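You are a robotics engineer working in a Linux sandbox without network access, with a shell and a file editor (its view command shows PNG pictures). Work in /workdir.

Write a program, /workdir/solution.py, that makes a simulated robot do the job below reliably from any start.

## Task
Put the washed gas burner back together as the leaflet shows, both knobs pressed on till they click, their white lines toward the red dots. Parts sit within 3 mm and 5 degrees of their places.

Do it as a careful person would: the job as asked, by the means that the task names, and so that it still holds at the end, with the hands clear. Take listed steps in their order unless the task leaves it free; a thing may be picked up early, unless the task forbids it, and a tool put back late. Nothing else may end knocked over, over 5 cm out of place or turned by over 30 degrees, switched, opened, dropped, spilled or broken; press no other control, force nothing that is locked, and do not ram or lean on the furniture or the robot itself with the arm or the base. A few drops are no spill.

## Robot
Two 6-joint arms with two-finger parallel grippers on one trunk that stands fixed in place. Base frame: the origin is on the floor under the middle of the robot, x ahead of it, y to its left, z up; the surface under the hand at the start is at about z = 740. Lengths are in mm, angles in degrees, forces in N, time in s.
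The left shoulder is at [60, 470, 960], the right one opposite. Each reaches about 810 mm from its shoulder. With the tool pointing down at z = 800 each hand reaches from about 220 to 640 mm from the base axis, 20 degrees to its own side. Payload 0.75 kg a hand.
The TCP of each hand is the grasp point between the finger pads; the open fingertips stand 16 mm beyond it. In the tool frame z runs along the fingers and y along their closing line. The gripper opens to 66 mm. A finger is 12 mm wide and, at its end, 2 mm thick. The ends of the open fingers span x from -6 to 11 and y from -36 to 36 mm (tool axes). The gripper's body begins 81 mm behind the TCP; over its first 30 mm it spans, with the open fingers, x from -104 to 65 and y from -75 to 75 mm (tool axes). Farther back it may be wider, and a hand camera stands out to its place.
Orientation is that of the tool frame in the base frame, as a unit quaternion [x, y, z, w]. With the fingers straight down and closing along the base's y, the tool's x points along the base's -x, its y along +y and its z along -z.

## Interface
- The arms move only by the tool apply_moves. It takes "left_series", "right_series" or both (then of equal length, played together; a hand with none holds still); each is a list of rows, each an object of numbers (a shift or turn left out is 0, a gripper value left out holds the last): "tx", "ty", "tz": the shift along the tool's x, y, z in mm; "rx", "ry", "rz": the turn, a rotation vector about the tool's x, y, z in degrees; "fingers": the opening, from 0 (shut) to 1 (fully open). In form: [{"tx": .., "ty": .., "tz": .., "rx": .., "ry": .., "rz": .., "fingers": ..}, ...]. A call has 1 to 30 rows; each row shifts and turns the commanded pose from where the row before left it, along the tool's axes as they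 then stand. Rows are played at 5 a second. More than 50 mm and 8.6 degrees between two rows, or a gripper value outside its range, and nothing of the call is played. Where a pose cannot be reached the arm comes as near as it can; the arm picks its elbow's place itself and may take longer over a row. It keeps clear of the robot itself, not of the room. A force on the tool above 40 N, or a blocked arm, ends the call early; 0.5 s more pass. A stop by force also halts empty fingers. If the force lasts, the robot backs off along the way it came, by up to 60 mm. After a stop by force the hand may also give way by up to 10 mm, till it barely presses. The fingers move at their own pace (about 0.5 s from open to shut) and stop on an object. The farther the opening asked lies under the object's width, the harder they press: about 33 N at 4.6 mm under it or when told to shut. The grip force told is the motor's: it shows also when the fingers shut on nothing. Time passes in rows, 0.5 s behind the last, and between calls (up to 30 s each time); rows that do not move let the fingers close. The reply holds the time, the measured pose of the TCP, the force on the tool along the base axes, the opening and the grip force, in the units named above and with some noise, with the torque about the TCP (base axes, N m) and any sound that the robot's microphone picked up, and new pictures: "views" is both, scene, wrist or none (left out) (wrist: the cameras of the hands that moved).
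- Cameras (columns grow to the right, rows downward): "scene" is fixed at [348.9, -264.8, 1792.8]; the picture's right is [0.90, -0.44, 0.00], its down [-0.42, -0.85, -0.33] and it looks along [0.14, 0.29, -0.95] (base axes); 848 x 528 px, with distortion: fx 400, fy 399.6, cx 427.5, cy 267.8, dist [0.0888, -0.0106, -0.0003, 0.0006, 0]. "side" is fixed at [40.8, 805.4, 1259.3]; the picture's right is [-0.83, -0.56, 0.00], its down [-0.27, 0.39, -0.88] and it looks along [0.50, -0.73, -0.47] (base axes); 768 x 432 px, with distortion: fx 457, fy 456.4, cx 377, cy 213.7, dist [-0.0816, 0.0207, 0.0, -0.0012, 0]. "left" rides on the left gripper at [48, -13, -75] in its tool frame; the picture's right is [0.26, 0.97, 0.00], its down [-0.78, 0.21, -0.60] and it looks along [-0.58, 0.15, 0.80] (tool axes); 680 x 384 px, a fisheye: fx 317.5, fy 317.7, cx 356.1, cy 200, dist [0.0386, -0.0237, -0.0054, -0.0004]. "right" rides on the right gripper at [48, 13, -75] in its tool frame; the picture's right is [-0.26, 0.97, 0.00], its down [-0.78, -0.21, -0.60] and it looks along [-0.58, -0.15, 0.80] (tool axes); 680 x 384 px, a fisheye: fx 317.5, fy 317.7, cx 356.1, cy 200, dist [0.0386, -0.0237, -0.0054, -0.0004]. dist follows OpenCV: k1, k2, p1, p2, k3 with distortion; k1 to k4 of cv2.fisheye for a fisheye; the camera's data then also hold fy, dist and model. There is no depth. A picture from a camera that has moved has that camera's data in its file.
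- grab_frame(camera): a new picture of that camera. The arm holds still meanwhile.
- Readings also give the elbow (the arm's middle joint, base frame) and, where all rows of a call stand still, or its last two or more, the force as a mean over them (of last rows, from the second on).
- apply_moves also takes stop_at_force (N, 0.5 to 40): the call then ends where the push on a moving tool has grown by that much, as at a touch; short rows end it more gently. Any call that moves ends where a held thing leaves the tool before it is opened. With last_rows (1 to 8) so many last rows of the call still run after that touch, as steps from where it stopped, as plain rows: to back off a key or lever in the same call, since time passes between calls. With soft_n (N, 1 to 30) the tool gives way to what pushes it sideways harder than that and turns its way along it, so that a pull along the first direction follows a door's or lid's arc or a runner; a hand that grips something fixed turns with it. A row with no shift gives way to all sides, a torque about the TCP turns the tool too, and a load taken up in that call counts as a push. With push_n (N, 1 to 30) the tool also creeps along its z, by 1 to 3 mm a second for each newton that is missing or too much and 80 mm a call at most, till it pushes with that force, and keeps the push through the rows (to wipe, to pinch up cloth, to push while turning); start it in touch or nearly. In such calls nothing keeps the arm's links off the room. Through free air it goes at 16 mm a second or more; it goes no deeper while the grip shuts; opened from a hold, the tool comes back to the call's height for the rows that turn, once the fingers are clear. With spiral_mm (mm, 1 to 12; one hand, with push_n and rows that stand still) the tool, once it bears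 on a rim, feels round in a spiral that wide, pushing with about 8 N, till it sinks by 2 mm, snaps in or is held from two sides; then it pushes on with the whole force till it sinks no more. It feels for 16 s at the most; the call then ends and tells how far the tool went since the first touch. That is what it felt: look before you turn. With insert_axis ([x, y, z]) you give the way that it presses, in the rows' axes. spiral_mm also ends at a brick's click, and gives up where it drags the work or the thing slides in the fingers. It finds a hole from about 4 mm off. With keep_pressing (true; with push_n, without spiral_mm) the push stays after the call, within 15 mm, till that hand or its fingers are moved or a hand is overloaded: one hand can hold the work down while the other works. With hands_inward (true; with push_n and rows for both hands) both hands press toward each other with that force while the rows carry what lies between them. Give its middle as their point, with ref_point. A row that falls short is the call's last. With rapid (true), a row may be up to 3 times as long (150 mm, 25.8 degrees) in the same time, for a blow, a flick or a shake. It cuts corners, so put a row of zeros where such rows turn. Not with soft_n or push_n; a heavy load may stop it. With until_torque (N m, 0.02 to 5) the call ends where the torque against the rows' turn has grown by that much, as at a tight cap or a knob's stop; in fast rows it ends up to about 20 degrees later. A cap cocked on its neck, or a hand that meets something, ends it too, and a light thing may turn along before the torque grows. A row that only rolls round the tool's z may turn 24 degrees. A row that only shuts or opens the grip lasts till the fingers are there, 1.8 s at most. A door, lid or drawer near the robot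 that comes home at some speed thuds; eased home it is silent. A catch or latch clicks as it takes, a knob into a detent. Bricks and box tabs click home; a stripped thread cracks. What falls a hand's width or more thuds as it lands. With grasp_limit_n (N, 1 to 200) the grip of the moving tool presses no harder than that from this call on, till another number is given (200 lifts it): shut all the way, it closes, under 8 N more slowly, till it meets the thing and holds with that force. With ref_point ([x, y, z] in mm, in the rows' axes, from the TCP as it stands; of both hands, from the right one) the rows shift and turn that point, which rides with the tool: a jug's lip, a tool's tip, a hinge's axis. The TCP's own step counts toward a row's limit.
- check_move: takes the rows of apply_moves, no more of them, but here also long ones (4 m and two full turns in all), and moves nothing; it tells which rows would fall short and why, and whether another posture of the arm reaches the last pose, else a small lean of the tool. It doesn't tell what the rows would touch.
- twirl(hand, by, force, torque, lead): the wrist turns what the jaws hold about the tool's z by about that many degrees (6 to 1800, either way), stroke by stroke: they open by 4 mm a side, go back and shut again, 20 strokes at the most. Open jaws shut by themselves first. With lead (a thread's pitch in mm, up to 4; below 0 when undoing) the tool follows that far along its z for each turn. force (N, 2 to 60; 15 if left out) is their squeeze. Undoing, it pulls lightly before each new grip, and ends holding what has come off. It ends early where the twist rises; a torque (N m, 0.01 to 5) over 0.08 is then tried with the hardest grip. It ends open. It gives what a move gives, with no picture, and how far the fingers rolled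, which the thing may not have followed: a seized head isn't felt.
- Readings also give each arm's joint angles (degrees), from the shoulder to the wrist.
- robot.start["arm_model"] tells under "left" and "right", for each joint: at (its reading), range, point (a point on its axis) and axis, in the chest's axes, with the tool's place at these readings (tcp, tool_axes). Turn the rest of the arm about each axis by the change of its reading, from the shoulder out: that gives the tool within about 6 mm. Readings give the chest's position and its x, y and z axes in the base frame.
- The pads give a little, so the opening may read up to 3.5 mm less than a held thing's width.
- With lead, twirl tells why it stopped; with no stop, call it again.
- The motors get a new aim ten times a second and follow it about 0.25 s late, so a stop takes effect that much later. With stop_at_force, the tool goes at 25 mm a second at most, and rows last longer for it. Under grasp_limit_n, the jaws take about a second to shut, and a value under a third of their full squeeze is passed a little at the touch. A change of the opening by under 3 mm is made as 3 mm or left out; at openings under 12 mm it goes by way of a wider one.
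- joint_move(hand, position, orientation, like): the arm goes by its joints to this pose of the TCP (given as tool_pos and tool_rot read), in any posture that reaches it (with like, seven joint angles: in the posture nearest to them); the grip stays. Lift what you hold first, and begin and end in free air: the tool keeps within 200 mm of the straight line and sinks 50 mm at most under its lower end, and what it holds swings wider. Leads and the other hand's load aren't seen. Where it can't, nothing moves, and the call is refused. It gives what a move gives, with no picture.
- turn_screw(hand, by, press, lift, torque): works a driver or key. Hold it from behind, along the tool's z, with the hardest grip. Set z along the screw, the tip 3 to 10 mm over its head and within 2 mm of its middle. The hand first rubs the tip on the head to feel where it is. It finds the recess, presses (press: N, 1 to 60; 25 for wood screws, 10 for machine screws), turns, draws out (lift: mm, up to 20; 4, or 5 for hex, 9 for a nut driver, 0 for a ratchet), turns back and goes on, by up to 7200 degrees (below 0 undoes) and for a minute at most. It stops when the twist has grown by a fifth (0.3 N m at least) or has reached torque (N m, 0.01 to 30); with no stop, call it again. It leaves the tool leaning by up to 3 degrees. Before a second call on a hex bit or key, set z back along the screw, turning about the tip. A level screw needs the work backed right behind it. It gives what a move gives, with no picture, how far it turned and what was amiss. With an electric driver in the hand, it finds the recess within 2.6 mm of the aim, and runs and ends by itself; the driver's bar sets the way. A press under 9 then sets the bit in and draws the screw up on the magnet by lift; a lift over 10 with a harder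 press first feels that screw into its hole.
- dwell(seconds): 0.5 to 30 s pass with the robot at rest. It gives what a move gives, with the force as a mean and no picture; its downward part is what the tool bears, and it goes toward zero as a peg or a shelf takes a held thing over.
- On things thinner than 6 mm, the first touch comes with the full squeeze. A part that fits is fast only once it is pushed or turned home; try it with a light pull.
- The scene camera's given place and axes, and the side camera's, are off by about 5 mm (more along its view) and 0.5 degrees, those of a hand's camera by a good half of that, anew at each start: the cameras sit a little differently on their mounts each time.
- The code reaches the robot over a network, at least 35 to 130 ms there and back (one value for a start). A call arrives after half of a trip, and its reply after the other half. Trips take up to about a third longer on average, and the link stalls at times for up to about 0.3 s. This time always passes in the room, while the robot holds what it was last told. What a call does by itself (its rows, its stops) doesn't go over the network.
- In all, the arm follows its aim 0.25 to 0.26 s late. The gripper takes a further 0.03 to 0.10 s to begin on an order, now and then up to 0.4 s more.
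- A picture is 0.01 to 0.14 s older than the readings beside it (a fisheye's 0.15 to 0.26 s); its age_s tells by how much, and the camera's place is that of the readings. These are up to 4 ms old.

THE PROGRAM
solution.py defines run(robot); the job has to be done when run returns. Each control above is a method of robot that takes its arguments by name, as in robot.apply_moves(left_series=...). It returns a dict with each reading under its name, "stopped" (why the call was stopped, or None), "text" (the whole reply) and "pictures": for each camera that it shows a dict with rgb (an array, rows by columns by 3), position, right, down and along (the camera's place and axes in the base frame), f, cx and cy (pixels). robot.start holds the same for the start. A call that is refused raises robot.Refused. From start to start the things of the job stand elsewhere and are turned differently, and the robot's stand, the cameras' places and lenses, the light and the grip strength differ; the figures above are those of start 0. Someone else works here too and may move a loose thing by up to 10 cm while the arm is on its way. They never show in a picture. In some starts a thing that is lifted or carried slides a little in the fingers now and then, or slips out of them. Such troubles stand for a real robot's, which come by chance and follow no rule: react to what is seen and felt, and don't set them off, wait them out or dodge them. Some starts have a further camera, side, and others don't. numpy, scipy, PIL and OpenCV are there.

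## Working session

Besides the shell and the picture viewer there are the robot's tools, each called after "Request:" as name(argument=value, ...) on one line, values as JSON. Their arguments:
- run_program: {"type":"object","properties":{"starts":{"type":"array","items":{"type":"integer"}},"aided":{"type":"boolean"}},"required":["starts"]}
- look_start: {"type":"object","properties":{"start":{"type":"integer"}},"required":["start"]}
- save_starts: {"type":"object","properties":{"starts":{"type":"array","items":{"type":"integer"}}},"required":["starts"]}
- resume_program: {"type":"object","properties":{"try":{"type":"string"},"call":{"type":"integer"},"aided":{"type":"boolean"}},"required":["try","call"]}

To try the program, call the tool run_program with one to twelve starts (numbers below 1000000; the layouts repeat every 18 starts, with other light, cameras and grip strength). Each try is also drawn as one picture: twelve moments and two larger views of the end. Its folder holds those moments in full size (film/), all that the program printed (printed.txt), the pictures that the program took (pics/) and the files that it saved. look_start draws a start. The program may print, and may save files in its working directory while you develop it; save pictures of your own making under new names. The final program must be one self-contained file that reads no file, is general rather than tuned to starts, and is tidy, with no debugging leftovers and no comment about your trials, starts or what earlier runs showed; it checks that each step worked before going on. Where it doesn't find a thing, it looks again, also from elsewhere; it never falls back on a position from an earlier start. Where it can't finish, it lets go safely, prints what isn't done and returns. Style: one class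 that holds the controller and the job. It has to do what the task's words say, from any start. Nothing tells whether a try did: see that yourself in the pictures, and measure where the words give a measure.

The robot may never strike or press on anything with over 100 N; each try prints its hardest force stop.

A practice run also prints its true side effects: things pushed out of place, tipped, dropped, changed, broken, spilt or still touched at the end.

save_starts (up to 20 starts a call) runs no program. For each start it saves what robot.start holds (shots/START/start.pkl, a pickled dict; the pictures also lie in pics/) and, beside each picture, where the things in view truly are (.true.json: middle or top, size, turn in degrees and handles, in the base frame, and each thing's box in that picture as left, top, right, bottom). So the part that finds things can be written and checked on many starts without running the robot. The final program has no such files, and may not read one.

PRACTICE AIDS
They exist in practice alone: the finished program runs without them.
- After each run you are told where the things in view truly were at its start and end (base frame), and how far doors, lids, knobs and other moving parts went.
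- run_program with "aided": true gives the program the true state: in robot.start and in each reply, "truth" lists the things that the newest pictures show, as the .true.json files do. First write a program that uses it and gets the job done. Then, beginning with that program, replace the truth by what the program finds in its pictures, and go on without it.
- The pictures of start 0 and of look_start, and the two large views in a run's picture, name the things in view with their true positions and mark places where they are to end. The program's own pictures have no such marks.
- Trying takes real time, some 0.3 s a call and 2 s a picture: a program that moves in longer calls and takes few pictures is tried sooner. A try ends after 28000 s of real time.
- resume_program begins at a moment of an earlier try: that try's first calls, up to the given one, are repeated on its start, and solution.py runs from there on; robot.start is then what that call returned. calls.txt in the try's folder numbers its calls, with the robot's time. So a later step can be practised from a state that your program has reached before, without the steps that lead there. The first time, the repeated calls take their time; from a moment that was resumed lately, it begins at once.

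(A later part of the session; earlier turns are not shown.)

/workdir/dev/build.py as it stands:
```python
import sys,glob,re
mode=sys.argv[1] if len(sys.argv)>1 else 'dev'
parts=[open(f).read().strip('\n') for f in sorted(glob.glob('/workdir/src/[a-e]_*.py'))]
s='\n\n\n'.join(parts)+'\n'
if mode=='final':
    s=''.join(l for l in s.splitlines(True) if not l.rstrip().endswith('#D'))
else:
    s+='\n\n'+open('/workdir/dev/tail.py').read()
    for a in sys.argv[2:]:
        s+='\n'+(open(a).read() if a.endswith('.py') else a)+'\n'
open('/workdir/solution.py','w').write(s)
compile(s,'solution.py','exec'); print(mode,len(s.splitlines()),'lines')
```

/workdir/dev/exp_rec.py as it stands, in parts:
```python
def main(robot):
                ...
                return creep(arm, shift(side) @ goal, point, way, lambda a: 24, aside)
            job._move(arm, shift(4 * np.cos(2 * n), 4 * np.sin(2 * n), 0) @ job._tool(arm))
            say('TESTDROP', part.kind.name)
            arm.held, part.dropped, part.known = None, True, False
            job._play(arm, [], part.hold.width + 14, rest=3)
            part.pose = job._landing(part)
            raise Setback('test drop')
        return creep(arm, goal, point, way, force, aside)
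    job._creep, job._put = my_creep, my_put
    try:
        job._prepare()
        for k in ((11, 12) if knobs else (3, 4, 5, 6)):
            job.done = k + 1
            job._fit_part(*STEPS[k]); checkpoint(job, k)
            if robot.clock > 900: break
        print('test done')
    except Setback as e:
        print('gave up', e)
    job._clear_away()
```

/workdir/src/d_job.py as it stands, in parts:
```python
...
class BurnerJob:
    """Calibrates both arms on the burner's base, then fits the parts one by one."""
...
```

Request:
run_program(starts=[2015,2000,2011,2016,2010,2013], aided=true)

```text
start 2015: the program ran to its end; ended at 201 s after 68 calls; force stops 0; side effects: none; picture: runs/038_start2015/film.png
truly, at the start (base frame, mm): boiling ring middle [470.0, -37.0, 791.0], turned -85.0 degrees; drip bowl middle [530.0, 218.0, 752.0], turned 165.0 degrees; mixer tube middle [387.0, 295.0, 755.0], turned 111.0 degrees; mixer tube middle [690.0, 222.0, 751.0], turned 28.0 degrees; burner head middle [321.0, 201.0, 770.0], turned -86.0 degrees; flame ring middle [362.0, -313.0, 750.0], turned -87.0 degrees; burner crown middle [400.0, -429.0, 757.0], turned -97.0 degrees; burner cap middle [450.0, -214.0, 753.0], turned 31.0 degrees; pan prong middle [505.0, -270.0, 790.0], turned -90.0 degrees; pan prong middle [565.0, -270.0, 790.0], turned -90.0 degrees; pan prong middle [505.0, -370.0, 790.0], turned -90.0 degrees; pan prong middle [565.0, -371.0, 790.0], turned -90.0 degrees; gas knob middle [325.0, 325.0, 756.0], turned -60.0 degrees; gas knob middle [410.0, 347.0, 756.0], turned -93.0 degrees; cream bowl tray middle [449.0, 270.0, 746.0], turned -93.0 degrees; cream prong tray middle [450.0, -330.0, 751.0], turned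 -90.0 degrees
truly, at the end (base frame, mm): boiling ring middle [470.0, -37.0, 791.0], turned -85.0 degrees; drip bowl middle [530.0, 218.0, 752.0], turned 165.0 degrees; mixer tube middle [387.0, 295.0, 755.0], turned 111.0 degrees; mixer tube middle [690.0, 222.0, 751.0], turned 28.0 degrees; burner head middle [321.0, 201.0, 770.0], turned -86.0 degrees; flame ring middle [362.0, -313.0, 750.0], turned -87.0 degrees; burner crown middle [400.0, -429.0, 757.0], turned -97.0 degrees; burner cap middle [450.0, -214.0, 753.0], turned 31.0 degrees; pan prong middle [505.0, -270.0, 790.0], turned -90.0 degrees; pan prong middle [565.0, -270.0, 790.0], turned -90.0 degrees; pan prong middle [505.0, -370.0, 790.0], turned -90.0 degrees; pan prong middle [565.0, -371.0, 790.0], turned -90.0 degrees; gas knob middle [325.0, 325.0, 756.0], turned -60.0 degrees; gas knob middle [410.0, 347.0, 756.0], turned -93.0 degrees; cream prong tray middle [450.0, -330.0, 751.0], turned -90.0 degrees; burner leaflet middle [786.0, -78.0, 873.0], turned -97.0 degrees
Traceback (most recent call last):
  File "solution.py", line 2047, in run
    main(PROXY)
    ~~~~^^^^^^^
  File "solution.py", line 2080, in main
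    job._prepare()
    ~~~~~~~~~~~~^^
  File "solution.py", line 1897, in _prepare
    checkpoint(self, 'prepared')  #D
    ~~~~~~~~~~^^^^^^^^^^^^^^^^^^
  File "solution.py", line 2026, in checkpoint
    CHECK[name] = (PROXY.n, freeze(d)); say('checkpoint', name)
                            ~~~~~~^^^
  File "solution.py", line 2035, in freeze
    f = io.BytesIO(); P(f).dump(d); return f.getvalue()
                      ~~~~~~~~~^^^
AttributeError: Can't get local object 'main.<locals>.my_creep'

start 2000: the program ran to its end; ended at 185 s after 66 calls; force stops 0; side effects: none; picture: runs/038_start2000/film.png
truly, at the start (base frame, mm): boiling ring middle [539.0, -57.0, 791.0], turned -93.0 degrees; drip bowl middle [621.0, 218.0, 752.0], turned -87.0 degrees; mixer tube middle [595.0, 342.0, 755.0], turned -87.0 degrees; mixer tube middle [634.0, 365.0, 755.0], turned -122.0 degrees; burner head middle [440.0, 163.0, 770.0], turned -145.0 degrees; flame ring middle [439.0, -278.0, 750.0], turned -62.0 degrees; burner crown middle [542.0, -426.0, 757.0], turned -117.0 degrees; burner cap middle [554.0, -301.0, 752.0], turned 43.0 degrees; pan prong middle [605.0, -270.0, 790.0], turned -90.0 degrees; pan prong middle [665.0, -270.0, 790.0], turned -90.0 degrees; pan prong middle [605.0, -370.0, 790.0], turned -90.0 degrees; pan prong middle [665.0, -370.0, 790.0], turned -90.0 degrees; gas knob middle [416.0, 321.0, 756.0], turned 101.0 degrees; gas knob middle [513.0, 318.0, 756.0], turned -87.0 degrees; cream bowl tray middle [560.0, 245.0, 746.0], turned -87.0 degrees; new cartridge middle [685.0, -810.0, 764.0], turned -90.0 degrees
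truly, at the end (base frame, mm): boiling ring middle [539.0, -57.0, 791.0], turned -93.0 degrees; drip bowl middle [621.0, 218.0, 752.0], turned -87.0 degrees; mixer tube middle [595.0, 342.0, 755.0], turned -87.0 degrees; mixer tube middle [634.0, 365.0, 755.0], turned -122.0 degrees; burner head middle [440.0, 163.0, 770.0], turned -145.0 degrees; flame ring middle [439.0, -278.0, 750.0], turned -62.0 degrees; burner crown middle [542.0, -426.0, 757.0], turned -117.0 degrees; burner cap middle [554.0, -301.0, 752.0], turned 43.0 degrees; pan prong middle [605.0, -270.0, 790.0], turned -90.0 degrees; pan prong middle [665.0, -270.0, 790.0], turned -90.0 degrees; pan prong middle [605.0, -370.0, 790.0], turned -90.0 degrees; pan prong middle [665.0, -370.0, 790.0], turned -90.0 degrees; gas knob middle [416.0, 321.0, 756.0], turned 101.0 degrees; gas knob middle [513.0, 318.0, 756.0], turned -87.0 degrees; cream prong tray middle [550.0, -330.0, 751.0], turned -90.0 degrees; burner leaflet middle [867.0, -154.0, 873.0], turned -80.0 degrees
Traceback (most recent call last):
  File "solution.py", line 2047, in run
    main(PROXY)
    ~~~~^^^^^^^
  File "solution.py", line 2080, in main
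    job._prepare()
    ~~~~~~~~~~~~^^
  File "solution.py", line 1897, in _prepare
    checkpoint(self, 'prepared')  #D
    ~~~~~~~~~~^^^^^^^^^^^^^^^^^^
  File "solution.py", line 2026, in checkpoint
    CHECK[name] = (PROXY.n, freeze(d)); say('checkpoint', name)
                            ~~~~~~^^^
  File "solution.py", line 2035, in freeze
    f = io.BytesIO(); P(f).dump(d); return f.getvalue()
                      ~~~~~~~~~^^^
AttributeError: Can't get local object 'main.<locals>.my_creep'

start 2011: the program ran to its end; ended at 210 s after 69 calls; force stops 0; side effects: none; picture: runs/038_start2011/film.png
truly, at the start (base frame, mm): boiling ring middle [461.0, -37.0, 791.0], turned -88.0 degrees; drip bowl middle [506.0, 223.0, 752.0], turned -88.0 degrees; mixer tube middle [483.0, 347.0, 755.0], turned -88.0 degrees; mixer tube middle [582.0, 322.0, 755.0], turned 89.0 degrees; burner head middle [325.0, 208.0, 770.0], turned 12.0 degrees; flame ring middle [361.0, -278.0, 750.0], turned -66.0 degrees; burner crown middle [449.0, -406.0, 757.0], turned 138.0 degrees; burner cap middle [484.0, -342.0, 752.0], turned -2.0 degrees; pan prong middle [524.0, -294.0, 790.0], turned -90.0 degrees; pan prong middle [584.0, -293.0, 790.0], turned -90.0 degrees; pan prong middle [525.0, -394.0, 790.0], turned -90.0 degrees; pan prong middle [585.0, -393.0, 790.0], turned -90.0 degrees; gas knob middle [356.0, 316.0, 756.0], turned -37.0 degrees; gas knob middle [435.0, 347.0, 756.0], turned 6.0 degrees; cream bowl tray middle [446.0, 251.0, 746.0], turned -88.0 degrees; cream prong tray middle [470.0, -354.0, 751.0], turned -90.0 degrees
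truly, at the end (base frame, mm): boiling ring middle [461.0, -37.0, 791.0], turned -88.0 degrees; drip bowl middle [506.0, 223.0, 752.0], turned -88.0 degrees; mixer tube middle [483.0, 347.0, 755.0], turned -88.0 degrees; mixer tube middle [582.0, 322.0, 755.0], turned 89.0 degrees; burner head middle [325.0, 208.0, 770.0], turned 12.0 degrees; flame ring middle [361.0, -278.0, 750.0], turned -66.0 degrees; burner crown middle [449.0, -406.0, 757.0], turned 138.0 degrees; burner cap middle [484.0, -342.0, 752.0], turned -2.0 degrees; pan prong middle [524.0, -294.0, 790.0], turned -90.0 degrees; pan prong middle [584.0, -293.0, 790.0], turned -90.0 degrees; pan prong middle [525.0, -394.0, 790.0], turned -90.0 degrees; pan prong middle [585.0, -393.0, 790.0], turned -90.0 degrees; gas knob middle [356.0, 316.0, 756.0], turned -37.0 degrees; gas knob middle [435.0, 347.0, 756.0], turned 6.0 degrees; cream prong tray middle [470.0, -354.0, 751.0], turned -90.0 degrees; spray rose middle [590.0, -655.0, 754.0], turned -90.0 degrees
Traceback (most recent call last):
  File "solution.py", line 2047, in run
    main(PROXY)
    ~~~~^^^^^^^
  File "solution.py", line 2080, in main
    job._prepare()
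    ~~~~~~~~~~~~^^
  File "solution.py", line 1897, in _prepare
    checkpoint(self, 'prepared')  #D
    ~~~~~~~~~~^^^^^^^^^^^^^^^^^^
  File "solution.py", line 2026, in checkpoint
    CHECK[name] = (PROXY.n, freeze(d)); say('checkpoint', name)
                            ~~~~~~^^^
  File "solution.py", line 2035, in freeze
    f = io.BytesIO(); P(f).dump(d); return f.getvalue()
                      ~~~~~~~~~^^^
AttributeError: Can't get local object 'main.<locals>.my_creep'

start 2016: the program ran to its end; ended at 189 s after 66 calls; force stops 0; side effects: none; picture: runs/038_start2016/film.png
truly, at the start (base frame, mm): boiling ring middle [526.0, 70.0, 791.0], turned -91.0 degrees; drip bowl middle [590.0, 328.0, 752.0], turned 6.0 degrees; mixer tube middle [437.0, 372.0, 755.0], turned 122.0 degrees; mixer tube middle [580.0, 477.0, 755.0], turned -45.0 degrees; burner head middle [414.0, 266.0, 770.0], turned 167.0 degrees; flame ring middle [448.0, -206.0, 750.0], turned -90.0 degrees; burner crown middle [512.0, -294.0, 757.0], turned -177.0 degrees; burner cap middle [398.0, -317.0, 752.0], turned 37.0 degrees; pan prong middle [578.0, -202.0, 790.0], turned -90.0 degrees; pan prong middle [638.0, -202.0, 790.0], turned -90.0 degrees; pan prong middle [578.0, -302.0, 790.0], turned -90.0 degrees; pan prong middle [638.0, -302.0, 790.0], turned -90.0 degrees; gas knob middle [367.0, 447.0, 756.0], turned 42.0 degrees; gas knob middle [455.0, 425.0, 756.0], turned -88.0 degrees; cream prong tray middle [523.0, -261.0, 751.0], turned -90.0 degrees; cream bowl tray middle [501.0, 352.0, 746.0], turned -88.0 degrees
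truly, at the end (base frame, mm): boiling ring middle [526.0, 70.0, 791.0], turned -91.0 degrees; drip bowl middle [590.0, 328.0, 752.0], turned 6.0 degrees; mixer tube middle [437.0, 372.0, 755.0], turned 122.0 degrees; mixer tube middle [580.0, 477.0, 755.0], turned -45.0 degrees; burner head middle [414.0, 266.0, 770.0], turned 167.0 degrees; flame ring middle [448.0, -206.0, 750.0], turned -90.0 degrees; burner crown middle [512.0, -294.0, 757.0], turned -177.0 degrees; burner cap middle [398.0, -317.0, 752.0], turned 37.0 degrees; pan prong middle [578.0, -202.0, 790.0], turned -90.0 degrees; pan prong middle [638.0, -202.0, 790.0], turned -90.0 degrees; pan prong middle [578.0, -302.0, 790.0], turned -90.0 degrees; pan prong middle [638.0, -302.0, 790.0], turned -90.0 degrees; gas knob middle [367.0, 447.0, 756.0], turned 42.0 degrees; gas knob middle [455.0, 425.0, 756.0], turned -88.0 degrees; cream prong tray middle [523.0, -261.0, 751.0], turned -90.0 degrees; spray rose middle [640.0, -555.0, 754.0], turned -90.0 degrees
Traceback (most recent call last):
  File "solution.py", line 2047, in run
    main(PROXY)
    ~~~~^^^^^^^
  File "solution.py", line 2080, in main
    job._prepare()
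    ~~~~~~~~~~~~^^
  File "solution.py", line 1897, in _prepare
    checkpoint(self, 'prepared')  #D
    ~~~~~~~~~~^^^^^^^^^^^^^^^^^^
  File "solution.py", line 2026, in checkpoint
    CHECK[name] = (PROXY.n, freeze(d)); say('checkpoint', name)
                            ~~~~~~^^^
  File "solution.py", line 2035, in freeze
    f = io.BytesIO(); P(f).dump(d); return f.getvalue()
                      ~~~~~~~~~^^^
AttributeError: Can't get local object 'main.<locals>.my_creep'

start 2010: the program ran to its end; ended at 194 s after 64 calls; force stops 0; side effects: none; picture: runs/038_start2010/film.png
truly, at the start (base frame, mm): boiling ring middle [469.0, 100.0, 791.0], turned -92.0 degrees; drip bowl middle [520.0, 351.0, 752.0], turned 3.0 degrees; mixer tube middle [357.0, 429.0, 755.0], turned -32.0 degrees; mixer tube middle [677.0, 428.0, 751.0], turned -168.0 degrees; burner head middle [354.0, 316.0, 770.0], turned -134.0 degrees; flame ring middle [384.0, -130.0, 750.0], turned -90.0 degrees; burner crown middle [440.0, -217.0, 757.0], turned 180.0 degrees; burner cap middle [371.0, -268.0, 752.0], turned 100.0 degrees; pan prong middle [514.0, -126.0, 790.0], turned -90.0 degrees; pan prong middle [574.0, -126.0, 790.0], turned -90.0 degrees; pan prong middle [513.0, -226.0, 790.0], turned -90.0 degrees; pan prong middle [573.0, -226.0, 790.0], turned -90.0 degrees; gas knob middle [303.0, 443.0, 756.0], turned 18.0 degrees; gas knob middle [443.0, 488.0, 756.0], turned -63.0 degrees; cream prong tray middle [458.0, -185.0, 751.0], turned -90.0 degrees; cream bowl tray middle [444.0, 403.0, 746.0], turned -89.0 degrees
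truly, at the end (base frame, mm): boiling ring middle [469.0, 100.0, 791.0], turned -92.0 degrees; drip bowl middle [520.0, 351.0, 752.0], turned 3.0 degrees; mixer tube middle [357.0, 429.0, 755.0], turned -32.0 degrees; mixer tube middle [677.0, 428.0, 751.0], turned -168.0 degrees; burner head middle [354.0, 316.0, 770.0], turned -134.0 degrees; flame ring middle [384.0, -130.0, 750.0], turned -90.0 degrees; burner crown middle [440.0, -217.0, 757.0], turned 180.0 degrees; burner cap middle [371.0, -268.0, 752.0], turned 100.0 degrees; pan prong middle [514.0, -126.0, 790.0], turned -90.0 degrees; pan prong middle [574.0, -126.0, 790.0], turned -90.0 degrees; pan prong middle [513.0, -226.0, 790.0], turned -90.0 degrees; pan prong middle [573.0, -226.0, 790.0], turned -90.0 degrees; gas knob middle [303.0, 443.0, 756.0], turned 18.0 degrees; gas knob middle [443.0, 488.0, 756.0], turned -63.0 degrees; cream prong tray middle [458.0, -185.0, 751.0], turned -90.0 degrees; spray rose middle [590.0, -505.0, 754.0], turned -90.0 degrees
Traceback (most recent call last):
  File "solution.py", line 2047, in run
    main(PROXY)
    ~~~~^^^^^^^
  File "solution.py", line 2080, in main
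    job._prepare()
    ~~~~~~~~~~~~^^
  File "solution.py", line 1897, in _prepare
    checkpoint(self, 'prepared')  #D
    ~~~~~~~~~~^^^^^^^^^^^^^^^^^^
  File "solution.py", line 2026, in checkpoint
    CHECK[name] = (PROXY.n, freeze(d)); say('checkpoint', name)
                            ~~~~~~^^^
  File "solution.py", line 2035, in freeze
    f = io.BytesIO(); P(f).dump(d); return f.getvalue()
                      ~~~~~~~~~^^^
AttributeError: Can't get local object 'main.<locals>.my_creep'

start 2013: the program ran to its end; ended at 209 s after 70 calls; force stops 0; side effects: none; picture: runs/038_start2013/film.png
truly, at the start (base frame, mm): boiling ring middle [443.0, 55.0, 791.0], turned -85.0 degrees; drip bowl middle [513.0, 306.0, 752.0], turned -91.0 degrees; mixer tube middle [412.0, 360.0, 755.0], turned -6.0 degrees; mixer tube middle [657.0, 373.0, 751.0], turned 4.0 degrees; burner head middle [362.0, 283.0, 770.0], turned -91.0 degrees; flame ring middle [378.0, -156.0, 750.0], turned 77.0 degrees; burner crown middle [442.0, -323.0, 757.0], turned -118.0 degrees; burner cap middle [322.0, -330.0, 752.0], turned 26.0 degrees; pan prong middle [505.0, -170.0, 790.0], turned -90.0 degrees; pan prong middle [565.0, -170.0, 790.0], turned -90.0 degrees; pan prong middle [505.0, -270.0, 790.0], turned -90.0 degrees; pan prong middle [565.0, -270.0, 790.0], turned -90.0 degrees; gas knob middle [343.0, 386.0, 756.0], turned 55.0 degrees; gas knob middle [448.0, 424.0, 756.0], turned -95.0 degrees; cream prong tray middle [450.0, -230.0, 751.0], turned -90.0 degrees; cream bowl tray middle [453.0, 337.0, 746.0], turned -91.0 degrees
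truly, at the end (base frame, mm): boiling ring middle [443.0, 55.0, 791.0], turned -85.0 degrees; drip bowl middle [513.0, 306.0, 752.0], turned -91.0 degrees; mixer tube middle [412.0, 360.0, 755.0], turned -6.0 degrees; mixer tube middle [657.0, 373.0, 751.0], turned 4.0 degrees; burner head middle [362.0, 283.0, 770.0], turned -91.0 degrees; flame ring middle [378.0, -156.0, 750.0], turned 77.0 degrees; burner crown middle [442.0, -323.0, 757.0], turned -118.0 degrees; burner cap middle [322.0, -330.0, 752.0], turned 26.0 degrees; pan prong middle [505.0, -170.0, 790.0], turned -90.0 degrees; pan prong middle [565.0, -170.0, 790.0], turned -90.0 degrees; pan prong middle [505.0, -270.0, 790.0], turned -90.0 degrees; pan prong middle [565.0, -270.0, 790.0], turned -90.0 degrees; gas knob middle [343.0, 386.0, 756.0], turned 55.0 degrees; gas knob middle [448.0, 424.0, 756.0], turned -95.0 degrees; cream prong tray middle [450.0, -230.0, 751.0], turned -90.0 degrees; spray rose middle [590.0, -555.0, 754.0], turned -90.0 degrees
Traceback (most recent call last):
  File "solution.py", line 2047, in run
    main(PROXY)
    ~~~~^^^^^^^
  File "solution.py", line 2080, in main
    job._prepare()
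    ~~~~~~~~~~~~^^
  File "solution.py", line 1897, in _prepare
    checkpoint(self, 'prepared')  #D
    ~~~~~~~~~~^^^^^^^^^^^^^^^^^^
  File "solution.py", line 2026, in checkpoint
    CHECK[name] = (PROXY.n, freeze(d)); say('checkpoint', name)
                            ~~~~~~^^^
  File "solution.py", line 2035, in freeze
    f = io.BytesIO(); P(f).dump(d); return f.getvalue()
                      ~~~~~~~~~^^^
AttributeError: Can't get local object 'main.<locals>.my_creep'
```

```bash
cd /workdir; python - <<'E'
p='dev/exp_rec.py'; s=open(p).read()
s=s.replace("    job._creep, job._put = my_creep, my_put\n","    BurnerJob._creep, BurnerJob._put = staticmethod(my_creep), staticmethod(my_put)\n")
s=s.replace("if robot.clock > 900: break","if robot.clock > 750: break")
open(p,'w').write(s)
E
sed -i 's/^LIMIT = .*/LIMIT = 900/' dev/tail.py; python dev/build.py dev dev/exp_rec.py
```

```text
dev 2089 lines
```

Request:
run_program(starts=[2015,2000,2011,2016,2010,2013], aided=true)

```text
start 2015: the program ran to its end; ended at 553 s after 262 calls; force stops 0; side effects: none; picture: runs/039_start2015/film.png
truly, at the start (base frame, mm): boiling ring middle [470.0, -37.0, 791.0], turned -85.0 degrees; drip bowl middle [530.0, 218.0, 752.0], turned 165.0 degrees; mixer tube middle [387.0, 295.0, 755.0], turned 111.0 degrees; mixer tube middle [690.0, 222.0, 751.0], turned 28.0 degrees; burner head middle [321.0, 201.0, 770.0], turned -86.0 degrees; flame ring middle [362.0, -313.0, 750.0], turned -87.0 degrees; burner crown middle [400.0, -429.0, 757.0], turned -97.0 degrees; burner cap middle [450.0, -214.0, 753.0], turned 31.0 degrees; pan prong middle [505.0, -270.0, 790.0], turned -90.0 degrees; pan prong middle [565.0, -270.0, 790.0],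 turned -90.0 degrees; pan prong middle [505.0, -370.0, 790.0], turned -90.0 degrees; pan prong middle [565.0, -371.0, 790.0], turned -90.0 degrees; gas knob middle [325.0, 325.0, 756.0], turned -60.0 degrees; gas knob middle [410.0, 347.0, 756.0], turned -93.0 degrees; cream bowl tray middle [449.0, 270.0, 746.0], turned -93.0 degrees; cream prong tray middle [450.0, -330.0, 751.0], turned -90.0 degrees
truly, at the end (base frame, mm): boiling ring middle [470.0, -37.0, 791.0], turned -85.0 degrees; drip bowl middle [530.0, 218.0, 752.0], turned 165.0 degrees; mixer tube middle [387.0, 295.0, 755.0], turned 111.0 degrees; mixer tube middle [690.0, 222.0, 751.0], turned 28.0 degrees; burner head middle [321.0, 201.0, 770.0], turned -86.0 degrees; flame ring middle [362.0, -313.0, 750.0], turned -87.0 degrees; burner crown middle [400.0, -429.0, 757.0], turned -97.0 degrees; burner cap middle [450.0, -214.0, 753.0], turned 31.0 degrees; pan prong middle [505.0, -270.0, 790.0], turned -90.0 degrees; pan prong middle [565.0, -270.0, 790.0], turned -90.0 degrees; pan prong middle [505.0, -370.0, 790.0], turned -90.0 degrees; pan prong middle [565.0, -371.0, 790.0], turned -90.0 degrees; gas knob middle [347.0, 7.0, 822.0], turned -85.0 degrees; gas knob middle [356.0, -102.0, 822.0], turned -85.0 degrees; spray rose middle [590.0, -655.0, 754.0], turned -90.0 degrees; swirl ring middle [590.0, -730.0, 754.0], turned -90.0 degrees
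test done

start 2000: the program ran to its end; ended at 345 s after 167 calls; force stops 0; side effects: none; picture: runs/039_start2000/film.png
truly, at the start (base frame, mm): boiling ring middle [539.0, -57.0, 791.0], turned -93.0 degrees; drip bowl middle [621.0, 218.0, 752.0], turned -87.0 degrees; mixer tube middle [595.0, 342.0, 755.0], turned -87.0 degrees; mixer tube middle [634.0, 365.0, 755.0], turned -122.0 degrees; burner head middle [440.0, 163.0, 770.0], turned -145.0 degrees; flame ring middle [439.0, -278.0, 750.0], turned -62.0 degrees; burner crown middle [542.0, -426.0, 757.0], turned -117.0 degrees; burner cap middle [554.0, -301.0, 752.0], turned 43.0 degrees; pan prong middle [605.0, -270.0, 790.0], turned -90.0 degrees; pan prong middle [665.0, -270.0, 790.0], turned -90.0 degrees; pan prong middle [605.0, -370.0, 790.0], turned -90.0 degrees; pan prong middle [665.0, -370.0, 790.0], turned -90.0 degrees; gas knob middle [416.0, 321.0, 756.0], turned 101.0 degrees; gas knob middle [513.0, 318.0, 756.0], turned -87.0 degrees; cream bowl tray middle [560.0, 245.0, 746.0], turned -87.0 degrees; new cartridge middle [685.0, -810.0, 764.0], turned -90.0 degrees
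truly, at the end (base frame, mm): boiling ring middle [539.0, -57.0, 791.0], turned -93.0 degrees; drip bowl middle [621.0, 218.0, 752.0], turned -87.0 degrees; mixer tube middle [595.0, 342.0, 755.0], turned -87.0 degrees; mixer tube middle [634.0, 365.0, 755.0], turned -122.0 degrees; burner head middle [440.0, 163.0, 770.0], turned -145.0 degrees; flame ring middle [439.0, -278.0, 750.0], turned -62.0 degrees; burner crown middle [542.0, -426.0, 757.0], turned -117.0 degrees; burner cap middle [554.0, -301.0, 752.0], turned 43.0 degrees; pan prong middle [605.0, -270.0, 790.0], turned -90.0 degrees; pan prong middle [665.0, -270.0, 790.0], turned -90.0 degrees; pan prong middle [605.0, -370.0, 790.0], turned -90.0 degrees; pan prong middle [665.0, -370.0, 790.0], turned -90.0 degrees; gas knob middle [423.0, 4.0, 822.0], turned -93.0 degrees; gas knob middle [417.0, -106.0, 822.0], turned -90.0 degrees
test done

start 2011: the program ran to its end; ended at 488 s after 264 calls; force stops 0; side effects: none; picture: runs/039_start2011/film.png
truly, at the start (base frame, mm): boiling ring middle [461.0, -37.0, 791.0], turned -88.0 degrees; drip bowl middle [506.0, 223.0, 752.0], turned -88.0 degrees; mixer tube middle [483.0, 347.0, 755.0], turned -88.0 degrees; mixer tube middle [582.0, 322.0, 755.0], turned 89.0 degrees; burner head middle [325.0, 208.0, 770.0], turned 12.0 degrees; flame ring middle [361.0, -278.0, 750.0], turned -66.0 degrees; burner crown middle [449.0, -406.0, 757.0], turned 138.0 degrees; burner cap middle [484.0, -342.0, 752.0], turned -2.0 degrees; pan prong middle [524.0, -294.0, 790.0], turned -90.0 degrees; pan prong middle [584.0, -293.0, 790.0], turned -90.0 degrees; pan prong middle [525.0, -394.0, 790.0], turned -90.0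 degrees; pan prong middle [585.0, -393.0, 790.0], turned -90.0 degrees; gas knob middle [356.0, 316.0, 756.0], turned -37.0 degrees; gas knob middle [435.0, 347.0, 756.0], turned 6.0 degrees; cream bowl tray middle [446.0, 251.0, 746.0], turned -88.0 degrees; cream prong tray middle [470.0, -354.0, 751.0], turned -90.0 degrees
truly, at the end (base frame, mm): boiling ring middle [461.0, -37.0, 791.0], turned -88.0 degrees; drip bowl middle [506.0, 223.0, 752.0], turned -88.0 degrees; mixer tube middle [483.0, 347.0, 755.0], turned -88.0 degrees; mixer tube middle [582.0, 322.0, 755.0], turned 89.0 degrees; burner head middle [325.0, 208.0, 770.0], turned 12.0 degrees; flame ring middle [361.0, -278.0, 750.0], turned -66.0 degrees; burner crown middle [449.0, -406.0, 757.0], turned 138.0 degrees; burner cap middle [484.0, -342.0, 752.0], turned -2.0 degrees; pan prong middle [524.0, -294.0, 790.0], turned -90.0 degrees; pan prong middle [584.0, -293.0, 790.0], turned -90.0 degrees; pan prong middle [525.0, -394.0, 790.0], turned -90.0 degrees; pan prong middle [585.0, -393.0, 790.0], turned -90.0 degrees; gas knob middle [340.0, 14.0, 822.0], turned -88.0 degrees; gas knob middle [344.0, -96.0, 822.0], turned -90.0 degrees; spray rose middle [590.0, -655.0, 754.0], turned -90.0 degrees; swirl ring middle [590.0, -730.0, 754.0], turned -90.0 degrees
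test done

start 2016: the program ran to its end; ended at 901 s after 343 calls; force stops 0; side effects: none; picture: runs/039_start2016/film.png
truly, at the start (base frame, mm): boiling ring middle [526.0, 70.0, 791.0], turned -91.0 degrees; drip bowl middle [590.0, 328.0, 752.0], turned 6.0 degrees; mixer tube middle [437.0, 372.0, 755.0], turned 122.0 degrees; mixer tube middle [580.0, 477.0, 755.0], turned -45.0 degrees; burner head middle [414.0, 266.0, 770.0], turned 167.0 degrees; flame ring middle [448.0, -206.0, 750.0], turned -90.0 degrees; burner crown middle [512.0, -294.0, 757.0], turned -177.0 degrees; burner cap middle [398.0, -317.0, 752.0], turned 37.0 degrees; pan prong middle [578.0, -202.0, 790.0], turned -90.0 degrees; pan prong middle [638.0, -202.0, 790.0], turned -90.0 degrees; pan prong middle [578.0, -302.0, 790.0], turned -90.0 degrees; pan prong middle [638.0, -302.0, 790.0], turned -90.0 degrees; gas knob middle [367.0, 447.0, 756.0], turned 42.0 degrees; gas knob middle [455.0, 425.0, 756.0], turned -88.0 degrees; cream prong tray middle [523.0, -261.0, 751.0], turned -90.0 degrees; cream bowl tray middle [501.0, 352.0, 746.0], turned -88.0 degrees
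truly, at the end (base frame, mm): boiling ring middle [526.0, 70.0, 791.0], turned -91.0 degrees; drip bowl middle [590.0, 328.0, 752.0], turned 6.0 degrees; mixer tube middle [437.0, 372.0, 755.0], turned 122.0 degrees; mixer tube middle [580.0, 477.0, 755.0], turned -45.0 degrees; burner head middle [545.0, 69.0, 848.0], turned 177.0 degrees; flame ring middle [546.0, 69.0, 864.0], turned 73.0 degrees; burner crown middle [559.0, 62.0, 879.0], turned -78.0 degrees; burner cap middle [398.0, -317.0, 752.0], turned 37.0 degrees; pan prong middle [578.0, -202.0, 790.0], turned -90.0 degrees; pan prong middle [638.0, -202.0, 790.0], turned -90.0 degrees; pan prong middle [578.0, -302.0, 790.0], turned -90.0 degrees; pan prong middle [638.0, -302.0, 790.0], turned -90.0 degrees; gas knob middle [367.0, 447.0, 756.0], turned 42.0 degrees; gas knob middle [455.0, 425.0, 756.0], turned -88.0 degrees; cream bowl tray middle [501.0, 352.0, 746.0], turned -88.0 degrees; swirl ring middle [640.0, -630.0, 754.0], turned -90.0 degrees
tanding else np.abs(pose[2, :3]),
                            wide)
  File "solution.py", line 1188, in _look_at
    self._travel(arm, tool, FULL_OPENING)
    ~~~~~~~~~~~~^^^^^^^^^^^^^^^^^^^^^^^^^
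  File "solution.py", line 1056, in _travel
    self._follow(arm, path, opening)
    ~~~~~~~~~~~~^^^^^^^^^^^^^^^^^^^^
  File "solution.py", line 970, in _follow
    self._play(arm, commands, opening)
    ~~~~~~~~~~^^^^^^^^^^^^^^^^^^^^^^^^
  File "solution.py", line 926, in _play
    reply = self.robot.apply_moves(**options)
  File "solution.py", line 2011, in call
    if s.clock > LIMIT: raise TimeoutError('dev limit')
                        ^^^^^^^^^^^^^^^^^^^^^^^^^^^^^^^
TimeoutError: dev limit

start 2010: the program ran to its end; ended at 902 s after 346 calls; force stops 0; side effects: none; picture: runs/039_start2010/film.png
truly, at the start (base frame, mm): boiling ring middle [469.0, 100.0, 791.0], turned -92.0 degrees; drip bowl middle [520.0, 351.0, 752.0], turned 3.0 degrees; mixer tube middle [357.0, 429.0, 755.0], turned -32.0 degrees; mixer tube middle [677.0, 428.0, 751.0], turned -168.0 degrees; burner head middle [354.0, 316.0, 770.0], turned -134.0 degrees; flame ring middle [384.0, -130.0, 750.0], turned -90.0 degrees; burner crown middle [440.0, -217.0, 757.0], turned 180.0 degrees; burner cap middle [371.0, -268.0, 752.0], turned 100.0 degrees; pan prong middle [514.0, -126.0, 790.0], turned -90.0 degrees; pan prong middle [574.0, -126.0, 790.0], turned -90.0 degrees; pan prong middle [513.0, -226.0, 790.0], turned -90.0 degrees; pan prong middle [573.0, -226.0, 790.0], turned -90.0 degrees; gas knob middle [303.0, 443.0, 756.0], turned 18.0 degrees; gas knob middle [443.0, 488.0, 756.0], turned -63.0 degrees; cream prong tray middle [458.0, -185.0, 751.0], turned -90.0 degrees; cream bowl tray middle [444.0, 403.0, 746.0], turned -89.0 degrees
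truly, at the end (base frame, mm): boiling ring middle [469.0, 100.0, 791.0], turned -92.0 degrees; drip bowl middle [520.0, 351.0, 752.0], turned 3.0 degrees; mixer tube middle [357.0, 429.0, 755.0], turned -32.0 degrees; mixer tube middle [677.0, 428.0, 751.0], turned -168.0 degrees; burner head middle [487.0, 99.0, 848.0], turned 75.0 degrees; flame ring middle [488.0, 99.0, 864.0], turned 29.0 degrees; burner crown middle [496.0, 91.0, 879.0], turned -84.0 degrees; burner cap middle [371.0, -268.0, 752.0], turned 100.0 degrees; pan prong middle [514.0, -126.0, 790.0], turned -90.0 degrees; pan prong middle [574.0, -126.0, 790.0], turned -90.0 degrees; pan prong middle [513.0, -226.0, 790.0], turned -90.0 degrees; pan prong middle [573.0, -226.0, 790.0], turned -90.0 degrees; gas knob middle [303.0, 443.0, 756.0], turned 18.0 degrees; gas knob middle [443.0, 488.0, 756.0], turned -63.0 degrees; spray rose middle [590.0, -505.0, 754.0], turned -90.0 degrees; swirl ring middle [590.0, -580.0, 754.0], turned -90.0 degrees
tanding else np.abs(pose[2, :3]),
                            wide)
  File "solution.py", line 1188, in _look_at
    self._travel(arm, tool, FULL_OPENING)
    ~~~~~~~~~~~~^^^^^^^^^^^^^^^^^^^^^^^^^
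  File "solution.py", line 1056, in _travel
    self._follow(arm, path, opening)
    ~~~~~~~~~~~~^^^^^^^^^^^^^^^^^^^^
  File "solution.py", line 970, in _follow
    self._play(arm, commands, opening)
    ~~~~~~~~~~^^^^^^^^^^^^^^^^^^^^^^^^
  File "solution.py", line 926, in _play
    reply = self.robot.apply_moves(**options)
  File "solution.py", line 2011, in call
    if s.clock > LIMIT: raise TimeoutError('dev limit')
                        ^^^^^^^^^^^^^^^^^^^^^^^^^^^^^^^
TimeoutError: dev limit

start 2013: the program ran to its end; ended at 904 s after 349 calls; force stops 0; side effects: none; picture: runs/039_start2013/film.png
truly, at the start (base frame, mm): boiling ring middle [443.0, 55.0, 791.0], turned -85.0 degrees; drip bowl middle [513.0, 306.0, 752.0], turned -91.0 degrees; mixer tube middle [412.0, 360.0, 755.0], turned -6.0 degrees; mixer tube middle [657.0, 373.0, 751.0], turned 4.0 degrees; burner head middle [362.0, 283.0, 770.0], turned -91.0 degrees; flame ring middle [378.0, -156.0, 750.0], turned 77.0 degrees; burner crown middle [442.0, -323.0, 757.0], turned -118.0 degrees; burner cap middle [322.0, -330.0, 752.0], turned 26.0 degrees; pan prong middle [505.0, -170.0, 790.0], turned -90.0 degrees; pan prong middle [565.0, -170.0, 790.0], turned -90.0 degrees; pan prong middle [505.0, -270.0, 790.0], turned -90.0 degrees; pan prong middle [565.0, -270.0, 790.0], turned -90.0 degrees; gas knob middle [343.0, 386.0, 756.0], turned 55.0 degrees; gas knob middle [448.0, 424.0, 756.0], turned -95.0 degrees; cream prong tray middle [450.0, -230.0, 751.0], turned -90.0 degrees; cream bowl tray middle [453.0, 337.0, 746.0], turned -91.0 degrees
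truly, at the end (base frame, mm): boiling ring middle [443.0, 55.0, 791.0], turned -85.0 degrees; drip bowl middle [513.0, 306.0, 752.0], turned -91.0 degrees; mixer tube middle [412.0, 360.0, 755.0], turned -6.0 degrees; mixer tube middle [657.0, 373.0, 751.0], turned 4.0 degrees; burner head middle [463.0, 56.0, 848.0], turned 50.0 degrees; flame ring middle [463.0, 55.0, 864.0], turned -175.0 degrees; burner crown middle [474.0, 54.0, 879.0], turned -168.0 degrees; burner cap middle [322.0, -330.0, 752.0], turned 26.0 degrees; pan prong middle [505.0, -170.0, 790.0], turned -90.0 degrees; pan prong middle [565.0, -170.0, 790.0], turned -90.0 degrees; pan prong middle [505.0, -270.0, 790.0], turned -90.0 degrees; pan prong middle [565.0, -270.0, 790.0], turned -90.0 degrees; gas knob middle [343.0, 386.0, 756.0], turned 55.0 degrees; gas knob middle [448.0, 424.0, 756.0], turned -95.0 degrees; swirl ring middle [590.0, -630.0, 754.0], turned -90.0 degrees; new cartridge middle [585.0, -710.0, 764.0], turned -90.0 degrees
~~~~~~~~^^^^^^^^^^^^^^^^^^
  File "solution.py", line 1063, in _park
    self._travel(arm, goal, None if arm.held else FULL_OPENING)
    ~~~~~~~~~~~~^^^^^^^^^^^^^^^^^^^^^^^^^^^^^^^^^^^^^^^^^^^^^^^
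  File "solution.py", line 1056, in _travel
    self._follow(arm, path, opening)
    ~~~~~~~~~~~~^^^^^^^^^^^^^^^^^^^^
  File "solution.py", line 970, in _follow
    self._play(arm, commands, opening)
    ~~~~~~~~~~^^^^^^^^^^^^^^^^^^^^^^^^
  File "solution.py", line 926, in _play
    reply = self.robot.apply_moves(**options)
  File "solution.py", line 2011, in call
    if s.clock > LIMIT: raise TimeoutError('dev limit')
                        ^^^^^^^^^^^^^^^^^^^^^^^^^^^^^^^
TimeoutError: dev limit
```

```bash
cd /workdir && ls src dev | head -100 && wc -l src/*.py && grep -n "def _seek" -A75 src/d_job.py | head -150
```

```text
dev:
_x.py
base.pkl
base2.pkl
basepar.pkl
build.py
c
cmd17_0.pkl
cmd17_5.pkl
collect.log
collect.py
common.py
data
drops.py
ends.py
errmodel.py
errmodel2.py
exp_blind.py
exp_prong.py
exp_rec.py
exp_scout.py
final_v12.py
final_v13.py
fitbase.py
fitparts.py
fric.py
h_019_start0.pkl
h_019_start12.pkl
h_019_start13.pkl
h_019_start2.pkl
h_019_start3.pkl
h_019_start5.pkl
h_019_start7.pkl
h_019_start9.pkl
harness.py
harvest.pkl
harvest.py
harvest19.py
held.py
hv.py
hv2.py
ins.py
lib.py
lib_v5.py
lib_v6.py
lib_v7.py
moved.py
n
offline.py
p
pf
puts.py
replay.py
resume.py
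s
seated.py
seated2.py
seated3.py
slides.py
stiff.py
t1.py
t2.py
t_2015.py
t_base.py
t_cal.py
t_chain.py
t_fall.py
t_fall2.py
t_fr.py
t_fr2.py
t_h.py
t_held.py
t_ik.py
t_ik2.py
t_ik3.py
t_l.py
t_lag.py
t_lag2.py
t_lag3.py
t_plan.py
t_scan.py
t_seek.py
t_slid.py
t_slid_collect.py
t_surv.py
tail.py
trace.py
var.py
vis.py
x
x1.py
x2.py
x3.py
x4.py
xlib.py

src:
a_geometry.py
b_shapes.py
c_vision.py
   204 src/a_geometry.py
   251 src/b_shapes.py
   346 src/c_vision.py
  1181 src/d_job.py
     2 src/e_run.py
  1984 total
654:    def _seek(self, part, pictures, centre, extent):
655-        """Gives a part the pose about a place that the pictures bear out best, if there is one."""
656-        best, part.known = (0.68, part.pose, part.cov), False
657-        poses = [pose for picture in pictures
658-                 for pose in self._sightings(part, picture, centre, (extent, extent), 5)]
659-        for pose, propped in product(poses + [part.pose] * part.dropped, range(1 + part.dropped)):
660-            self._suppose(part, pose, propped)
661-            scores, spots = zip(*((self._measure(part, picture), middle(part.kind, part.pose))
662-                                  for picture in pictures))
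663-            discord = max(np.linalg.norm(spots[-1] - spots[0]) - 2.5, 0)
664-            score = np.mean(scores) - 0.015 * discord - 0.08 * propped - 0.03 * (tilt(pose) > 1)
665-            if score > best[0] and self._vacant(part, part.pose):
666-                best, part.known = (score, part.pose, part.cov), True
667-        _, part.pose, part.cov = best
668-        say('sought', part.kind.name, part.known, best[0], middle(part.kind, part.pose), part.pose[:3, 2])  #D
669-
670-    def _take_stock(self, picture, centre, wanted):
671-        """Measures the tray and the loose parts about a place, and seeks those that have gone."""
672-        nearest = int(np.argmin([np.linalg.norm(tray[:2, 3] - centre) for tray in self.trays]))
673-        for sigma in (10, 45):
674-            cov = spread([sigma, sigma, 0.3, 0.1, 0.1, 1.5])
675-            result = hunt(picture, TRAY, self.trays[nearest], cov, self._screens(TRAY))
676-            say('tray', result.quality, result.count, (result.pose - self.trays[nearest])[:2, 3])  #D
677-            if result.quality > 0.6 + sigma / 200 and result.count > 70:
678-                self.trays[nearest] = result.pose
679-                break
680-        near = [part for part in self.parts if part.seat is None and part is not wanted
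681-                and np.linalg.norm(part.pose[:2, 3] - centre) < 110]
682-        near = [wanted, *(part for part in near if self._in_view(part, picture))]
683-        for part in near:
684-            part.known = (part.known or not part.dropped) and self._measure(part, picture) > 0
685-        for part in near:
686-            if not part.known:
687-                part.dropped |= wanted.dropped
688-                self._seek(part, [picture], centre, 130)
689-            part.inspected |= part.known
690-            if part.known and not part.touched and tilt(part.pose) < 8:
691-                standing = shift(part.pose[:3, 3]) @ turn('z', heading(part.pose))
692-                part.home = self._grounded(part.kind, standing)
693-
694-    def _in_view(self, part, picture):
695-        """Whether the picture would show enough of a part at its pose to measure it."""
696-        points = outline(picture, part.kind.shape, part.pose, 3, self._screens(part)).points
697-        uv = project(picture, apply(between(picture.pose, part.pose), points))
698-        return pixel(picture.free, uv).sum() > 28
699-
700-    def _places(self, part):
701-        """Where to look for a part.
702-
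703-        First where it was, then about its tray, where the scene camera hints, and last all over.
704-        """
705-        kind, tray = part.kind, self.trays[part.tray]
706-        last = (part.pose if part.inspected else tray)[:3, 3]
707-        yield part.pose
708-        if not part.touched:
709-            for x, y in product((-90, 90), (70, -70)):
710-                yield self._grounded(kind, tray @ shift(x, y, 0) @ kind.upright[0])
711-        for _ in range(1 if part.dropped else 2):
712-            poses = self._sightings(part, self._overview(), *WORK_AREA, 20)
713-            for _ in range(4):
714-                if poses:
715-                    yield poses[0]
716-                    poses = [pose for pose in poses if np.hypot(*(pose - poses[0])[:2, 3]) > 60]
717-            part.dropped = True
718-        spots = product((340, 500, 660), self.state[25] + range(-450, 751, 150), [0])
719-        for spot in sorted(spots, key=lambda spot: np.linalg.norm(spot - last)):
720-            yield self._grounded(kind, shift(spot))
721-
722-    def _locate(self, part):
723-        """Finds a part with a hand's camera, and measures it and what stands around it.
724-
725-        How a dropped part lies is settled by two close looks, from above and from aslant.
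726-        """
727-        kind = part.kind
728-        for pose in self._places(part):
729-            for attempt in range(3):
```

```bash
cd /workdir && python dev/build.py final && awk 'length>100' solution.py | wc -l && grep -nE "say\(|checkpoint|#D|open\(|pickle|truth" solution.py | head; python -c "import solution; print('ok')"; python -m pyflakes solution.py 2>&1 | head; cp solution.py dev/final_v14.py; rm -rf src_v14; cp -r src src_v14; wc -l solution.py; diff dev/final_v13.py dev/final_v14.py
```

```text
final 1966 lines
0
ok
python3.13: No module named pyflakes
1966 solution.py
946c946
<                 part.pose = self._grounded(part.kind, part.pose)
---
>                 part.pose = self._landing(part)
1092a1093,1100
>     def _landing(self, part):
>         """Where a falling part comes down: on its seat if it is over that, or else on the floor."""
>         for kind, seat in STEPS:
>             off = between(self.base @ seat, part.pose)[:3, 3]
>             if kind is part.kind and np.hypot(*off[:2]) < 25:
>                 return shift(0, 0, -off[2]) @ part.pose
>         return self._grounded(part.kind, part.pose)
> 
1313a1322,1327
>         if kind is KNOB and read_line(picture, best.pose, screens) is None:
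>             starts = expected @ pad @ turn('y', np.arange(-60, 61, 10)) @ np.linalg.inv(pad)
>             lined = [result for result in (attempt(swung, start) for start in starts)
>                      if result.support > 0.7
>                      and read_line(picture, result.pose, screens) is not None]
>             best = max(lined or [best], key=lambda result: result.support)
1343c1357,1358
<         return (rise < slack and np.hypot(*off[:2, 3]) < 6 and tilt(off) < 2.5 + slack
---
>         play = 3.2 if part.kind in (HEAD, RING, CROWN, CAP) and not self._holder(part) else 6
>         return (rise < slack and np.hypot(*off[:2, 3]) < play and tilt(off) < 2.5 + slack
1399c1414,1416
<         """Whether a part could be at a pose, as nothing else is known to be there."""
---
>         """Whether a part could be at a pose: nothing else is there but what may seat it."""
>         others = [other for other in self.parts if other is not part and other.known
>                   and (other.seat is None or other.kind is part.kind or part.kind in KEYED)]
1401,1402c1418
<                  *((middle(other.kind, other.pose), 15)
<                    for other in self.parts if other is not part and other.known)]
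---
>                  *((middle(other.kind, other.pose), 15) for other in others)]
1414c1430
<                               spurned=np.zeros((2, kind.grasps.size // 16)))
---
>                               jarred=False, spurned=np.zeros((2, kind.grasps.size // 16)))
1567c1583,1586
<         """The stations at which a part can be set down, on the emptiest spot of each tray."""
---
>         """The stations at which a part can be set down, on the emptiest spot of each tray.
> 
>         A knob that the hand can't set down level is let go aslant, and rights itself.
>         """
1572a1592,1595
>         if kind is KNOB and self._holder(part) and 56 < tilt(OVER @ part.grip) < 100:
>             axis = unit(np.cross(part.grip[2, :3], DOWN))
>             slant = twist(np.r_[0, 0, 0, axis * (tilt(OVER @ part.grip) - 42)])
>             stances += [stance @ slant for stance in stances]
1644c1667
<                 choices[0] = np.inf if self._blind(part) else choices[0]
---
>                 choices[0] = np.inf if self._blind(part) or part.jarred else choices[0]
1700c1723
<         part.grasp, part.hold, part.touched, arm.held = grasp, hold, True, part
---
>         part.grasp, part.hold, part.touched, part.jarred, arm.held = grasp, hold, True, False, part
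1762c1785,1788
<         """Lowers the part into its seat; where it bears on a rim, lifts it and tries close by."""
---
>         """Lowers the part into its seat; where it bears on a rim, lifts it and tries close by.
> 
>         A knob that was pressed hard in vain is jarred in the fingers and has to be taken afresh.
>         """
1778c1804,1805
<             if np.linalg.norm(untwist(between(planned, part.grip))[3:]) > 7 or self._blind(part):
---
>             swing = np.linalg.norm(untwist(between(planned, part.grip))[3:])
>             if swing > 7 or self._blind(part) or part.jarred:
1790a1818
>             part.jarred = kind is KNOB and height < kind.guided
```

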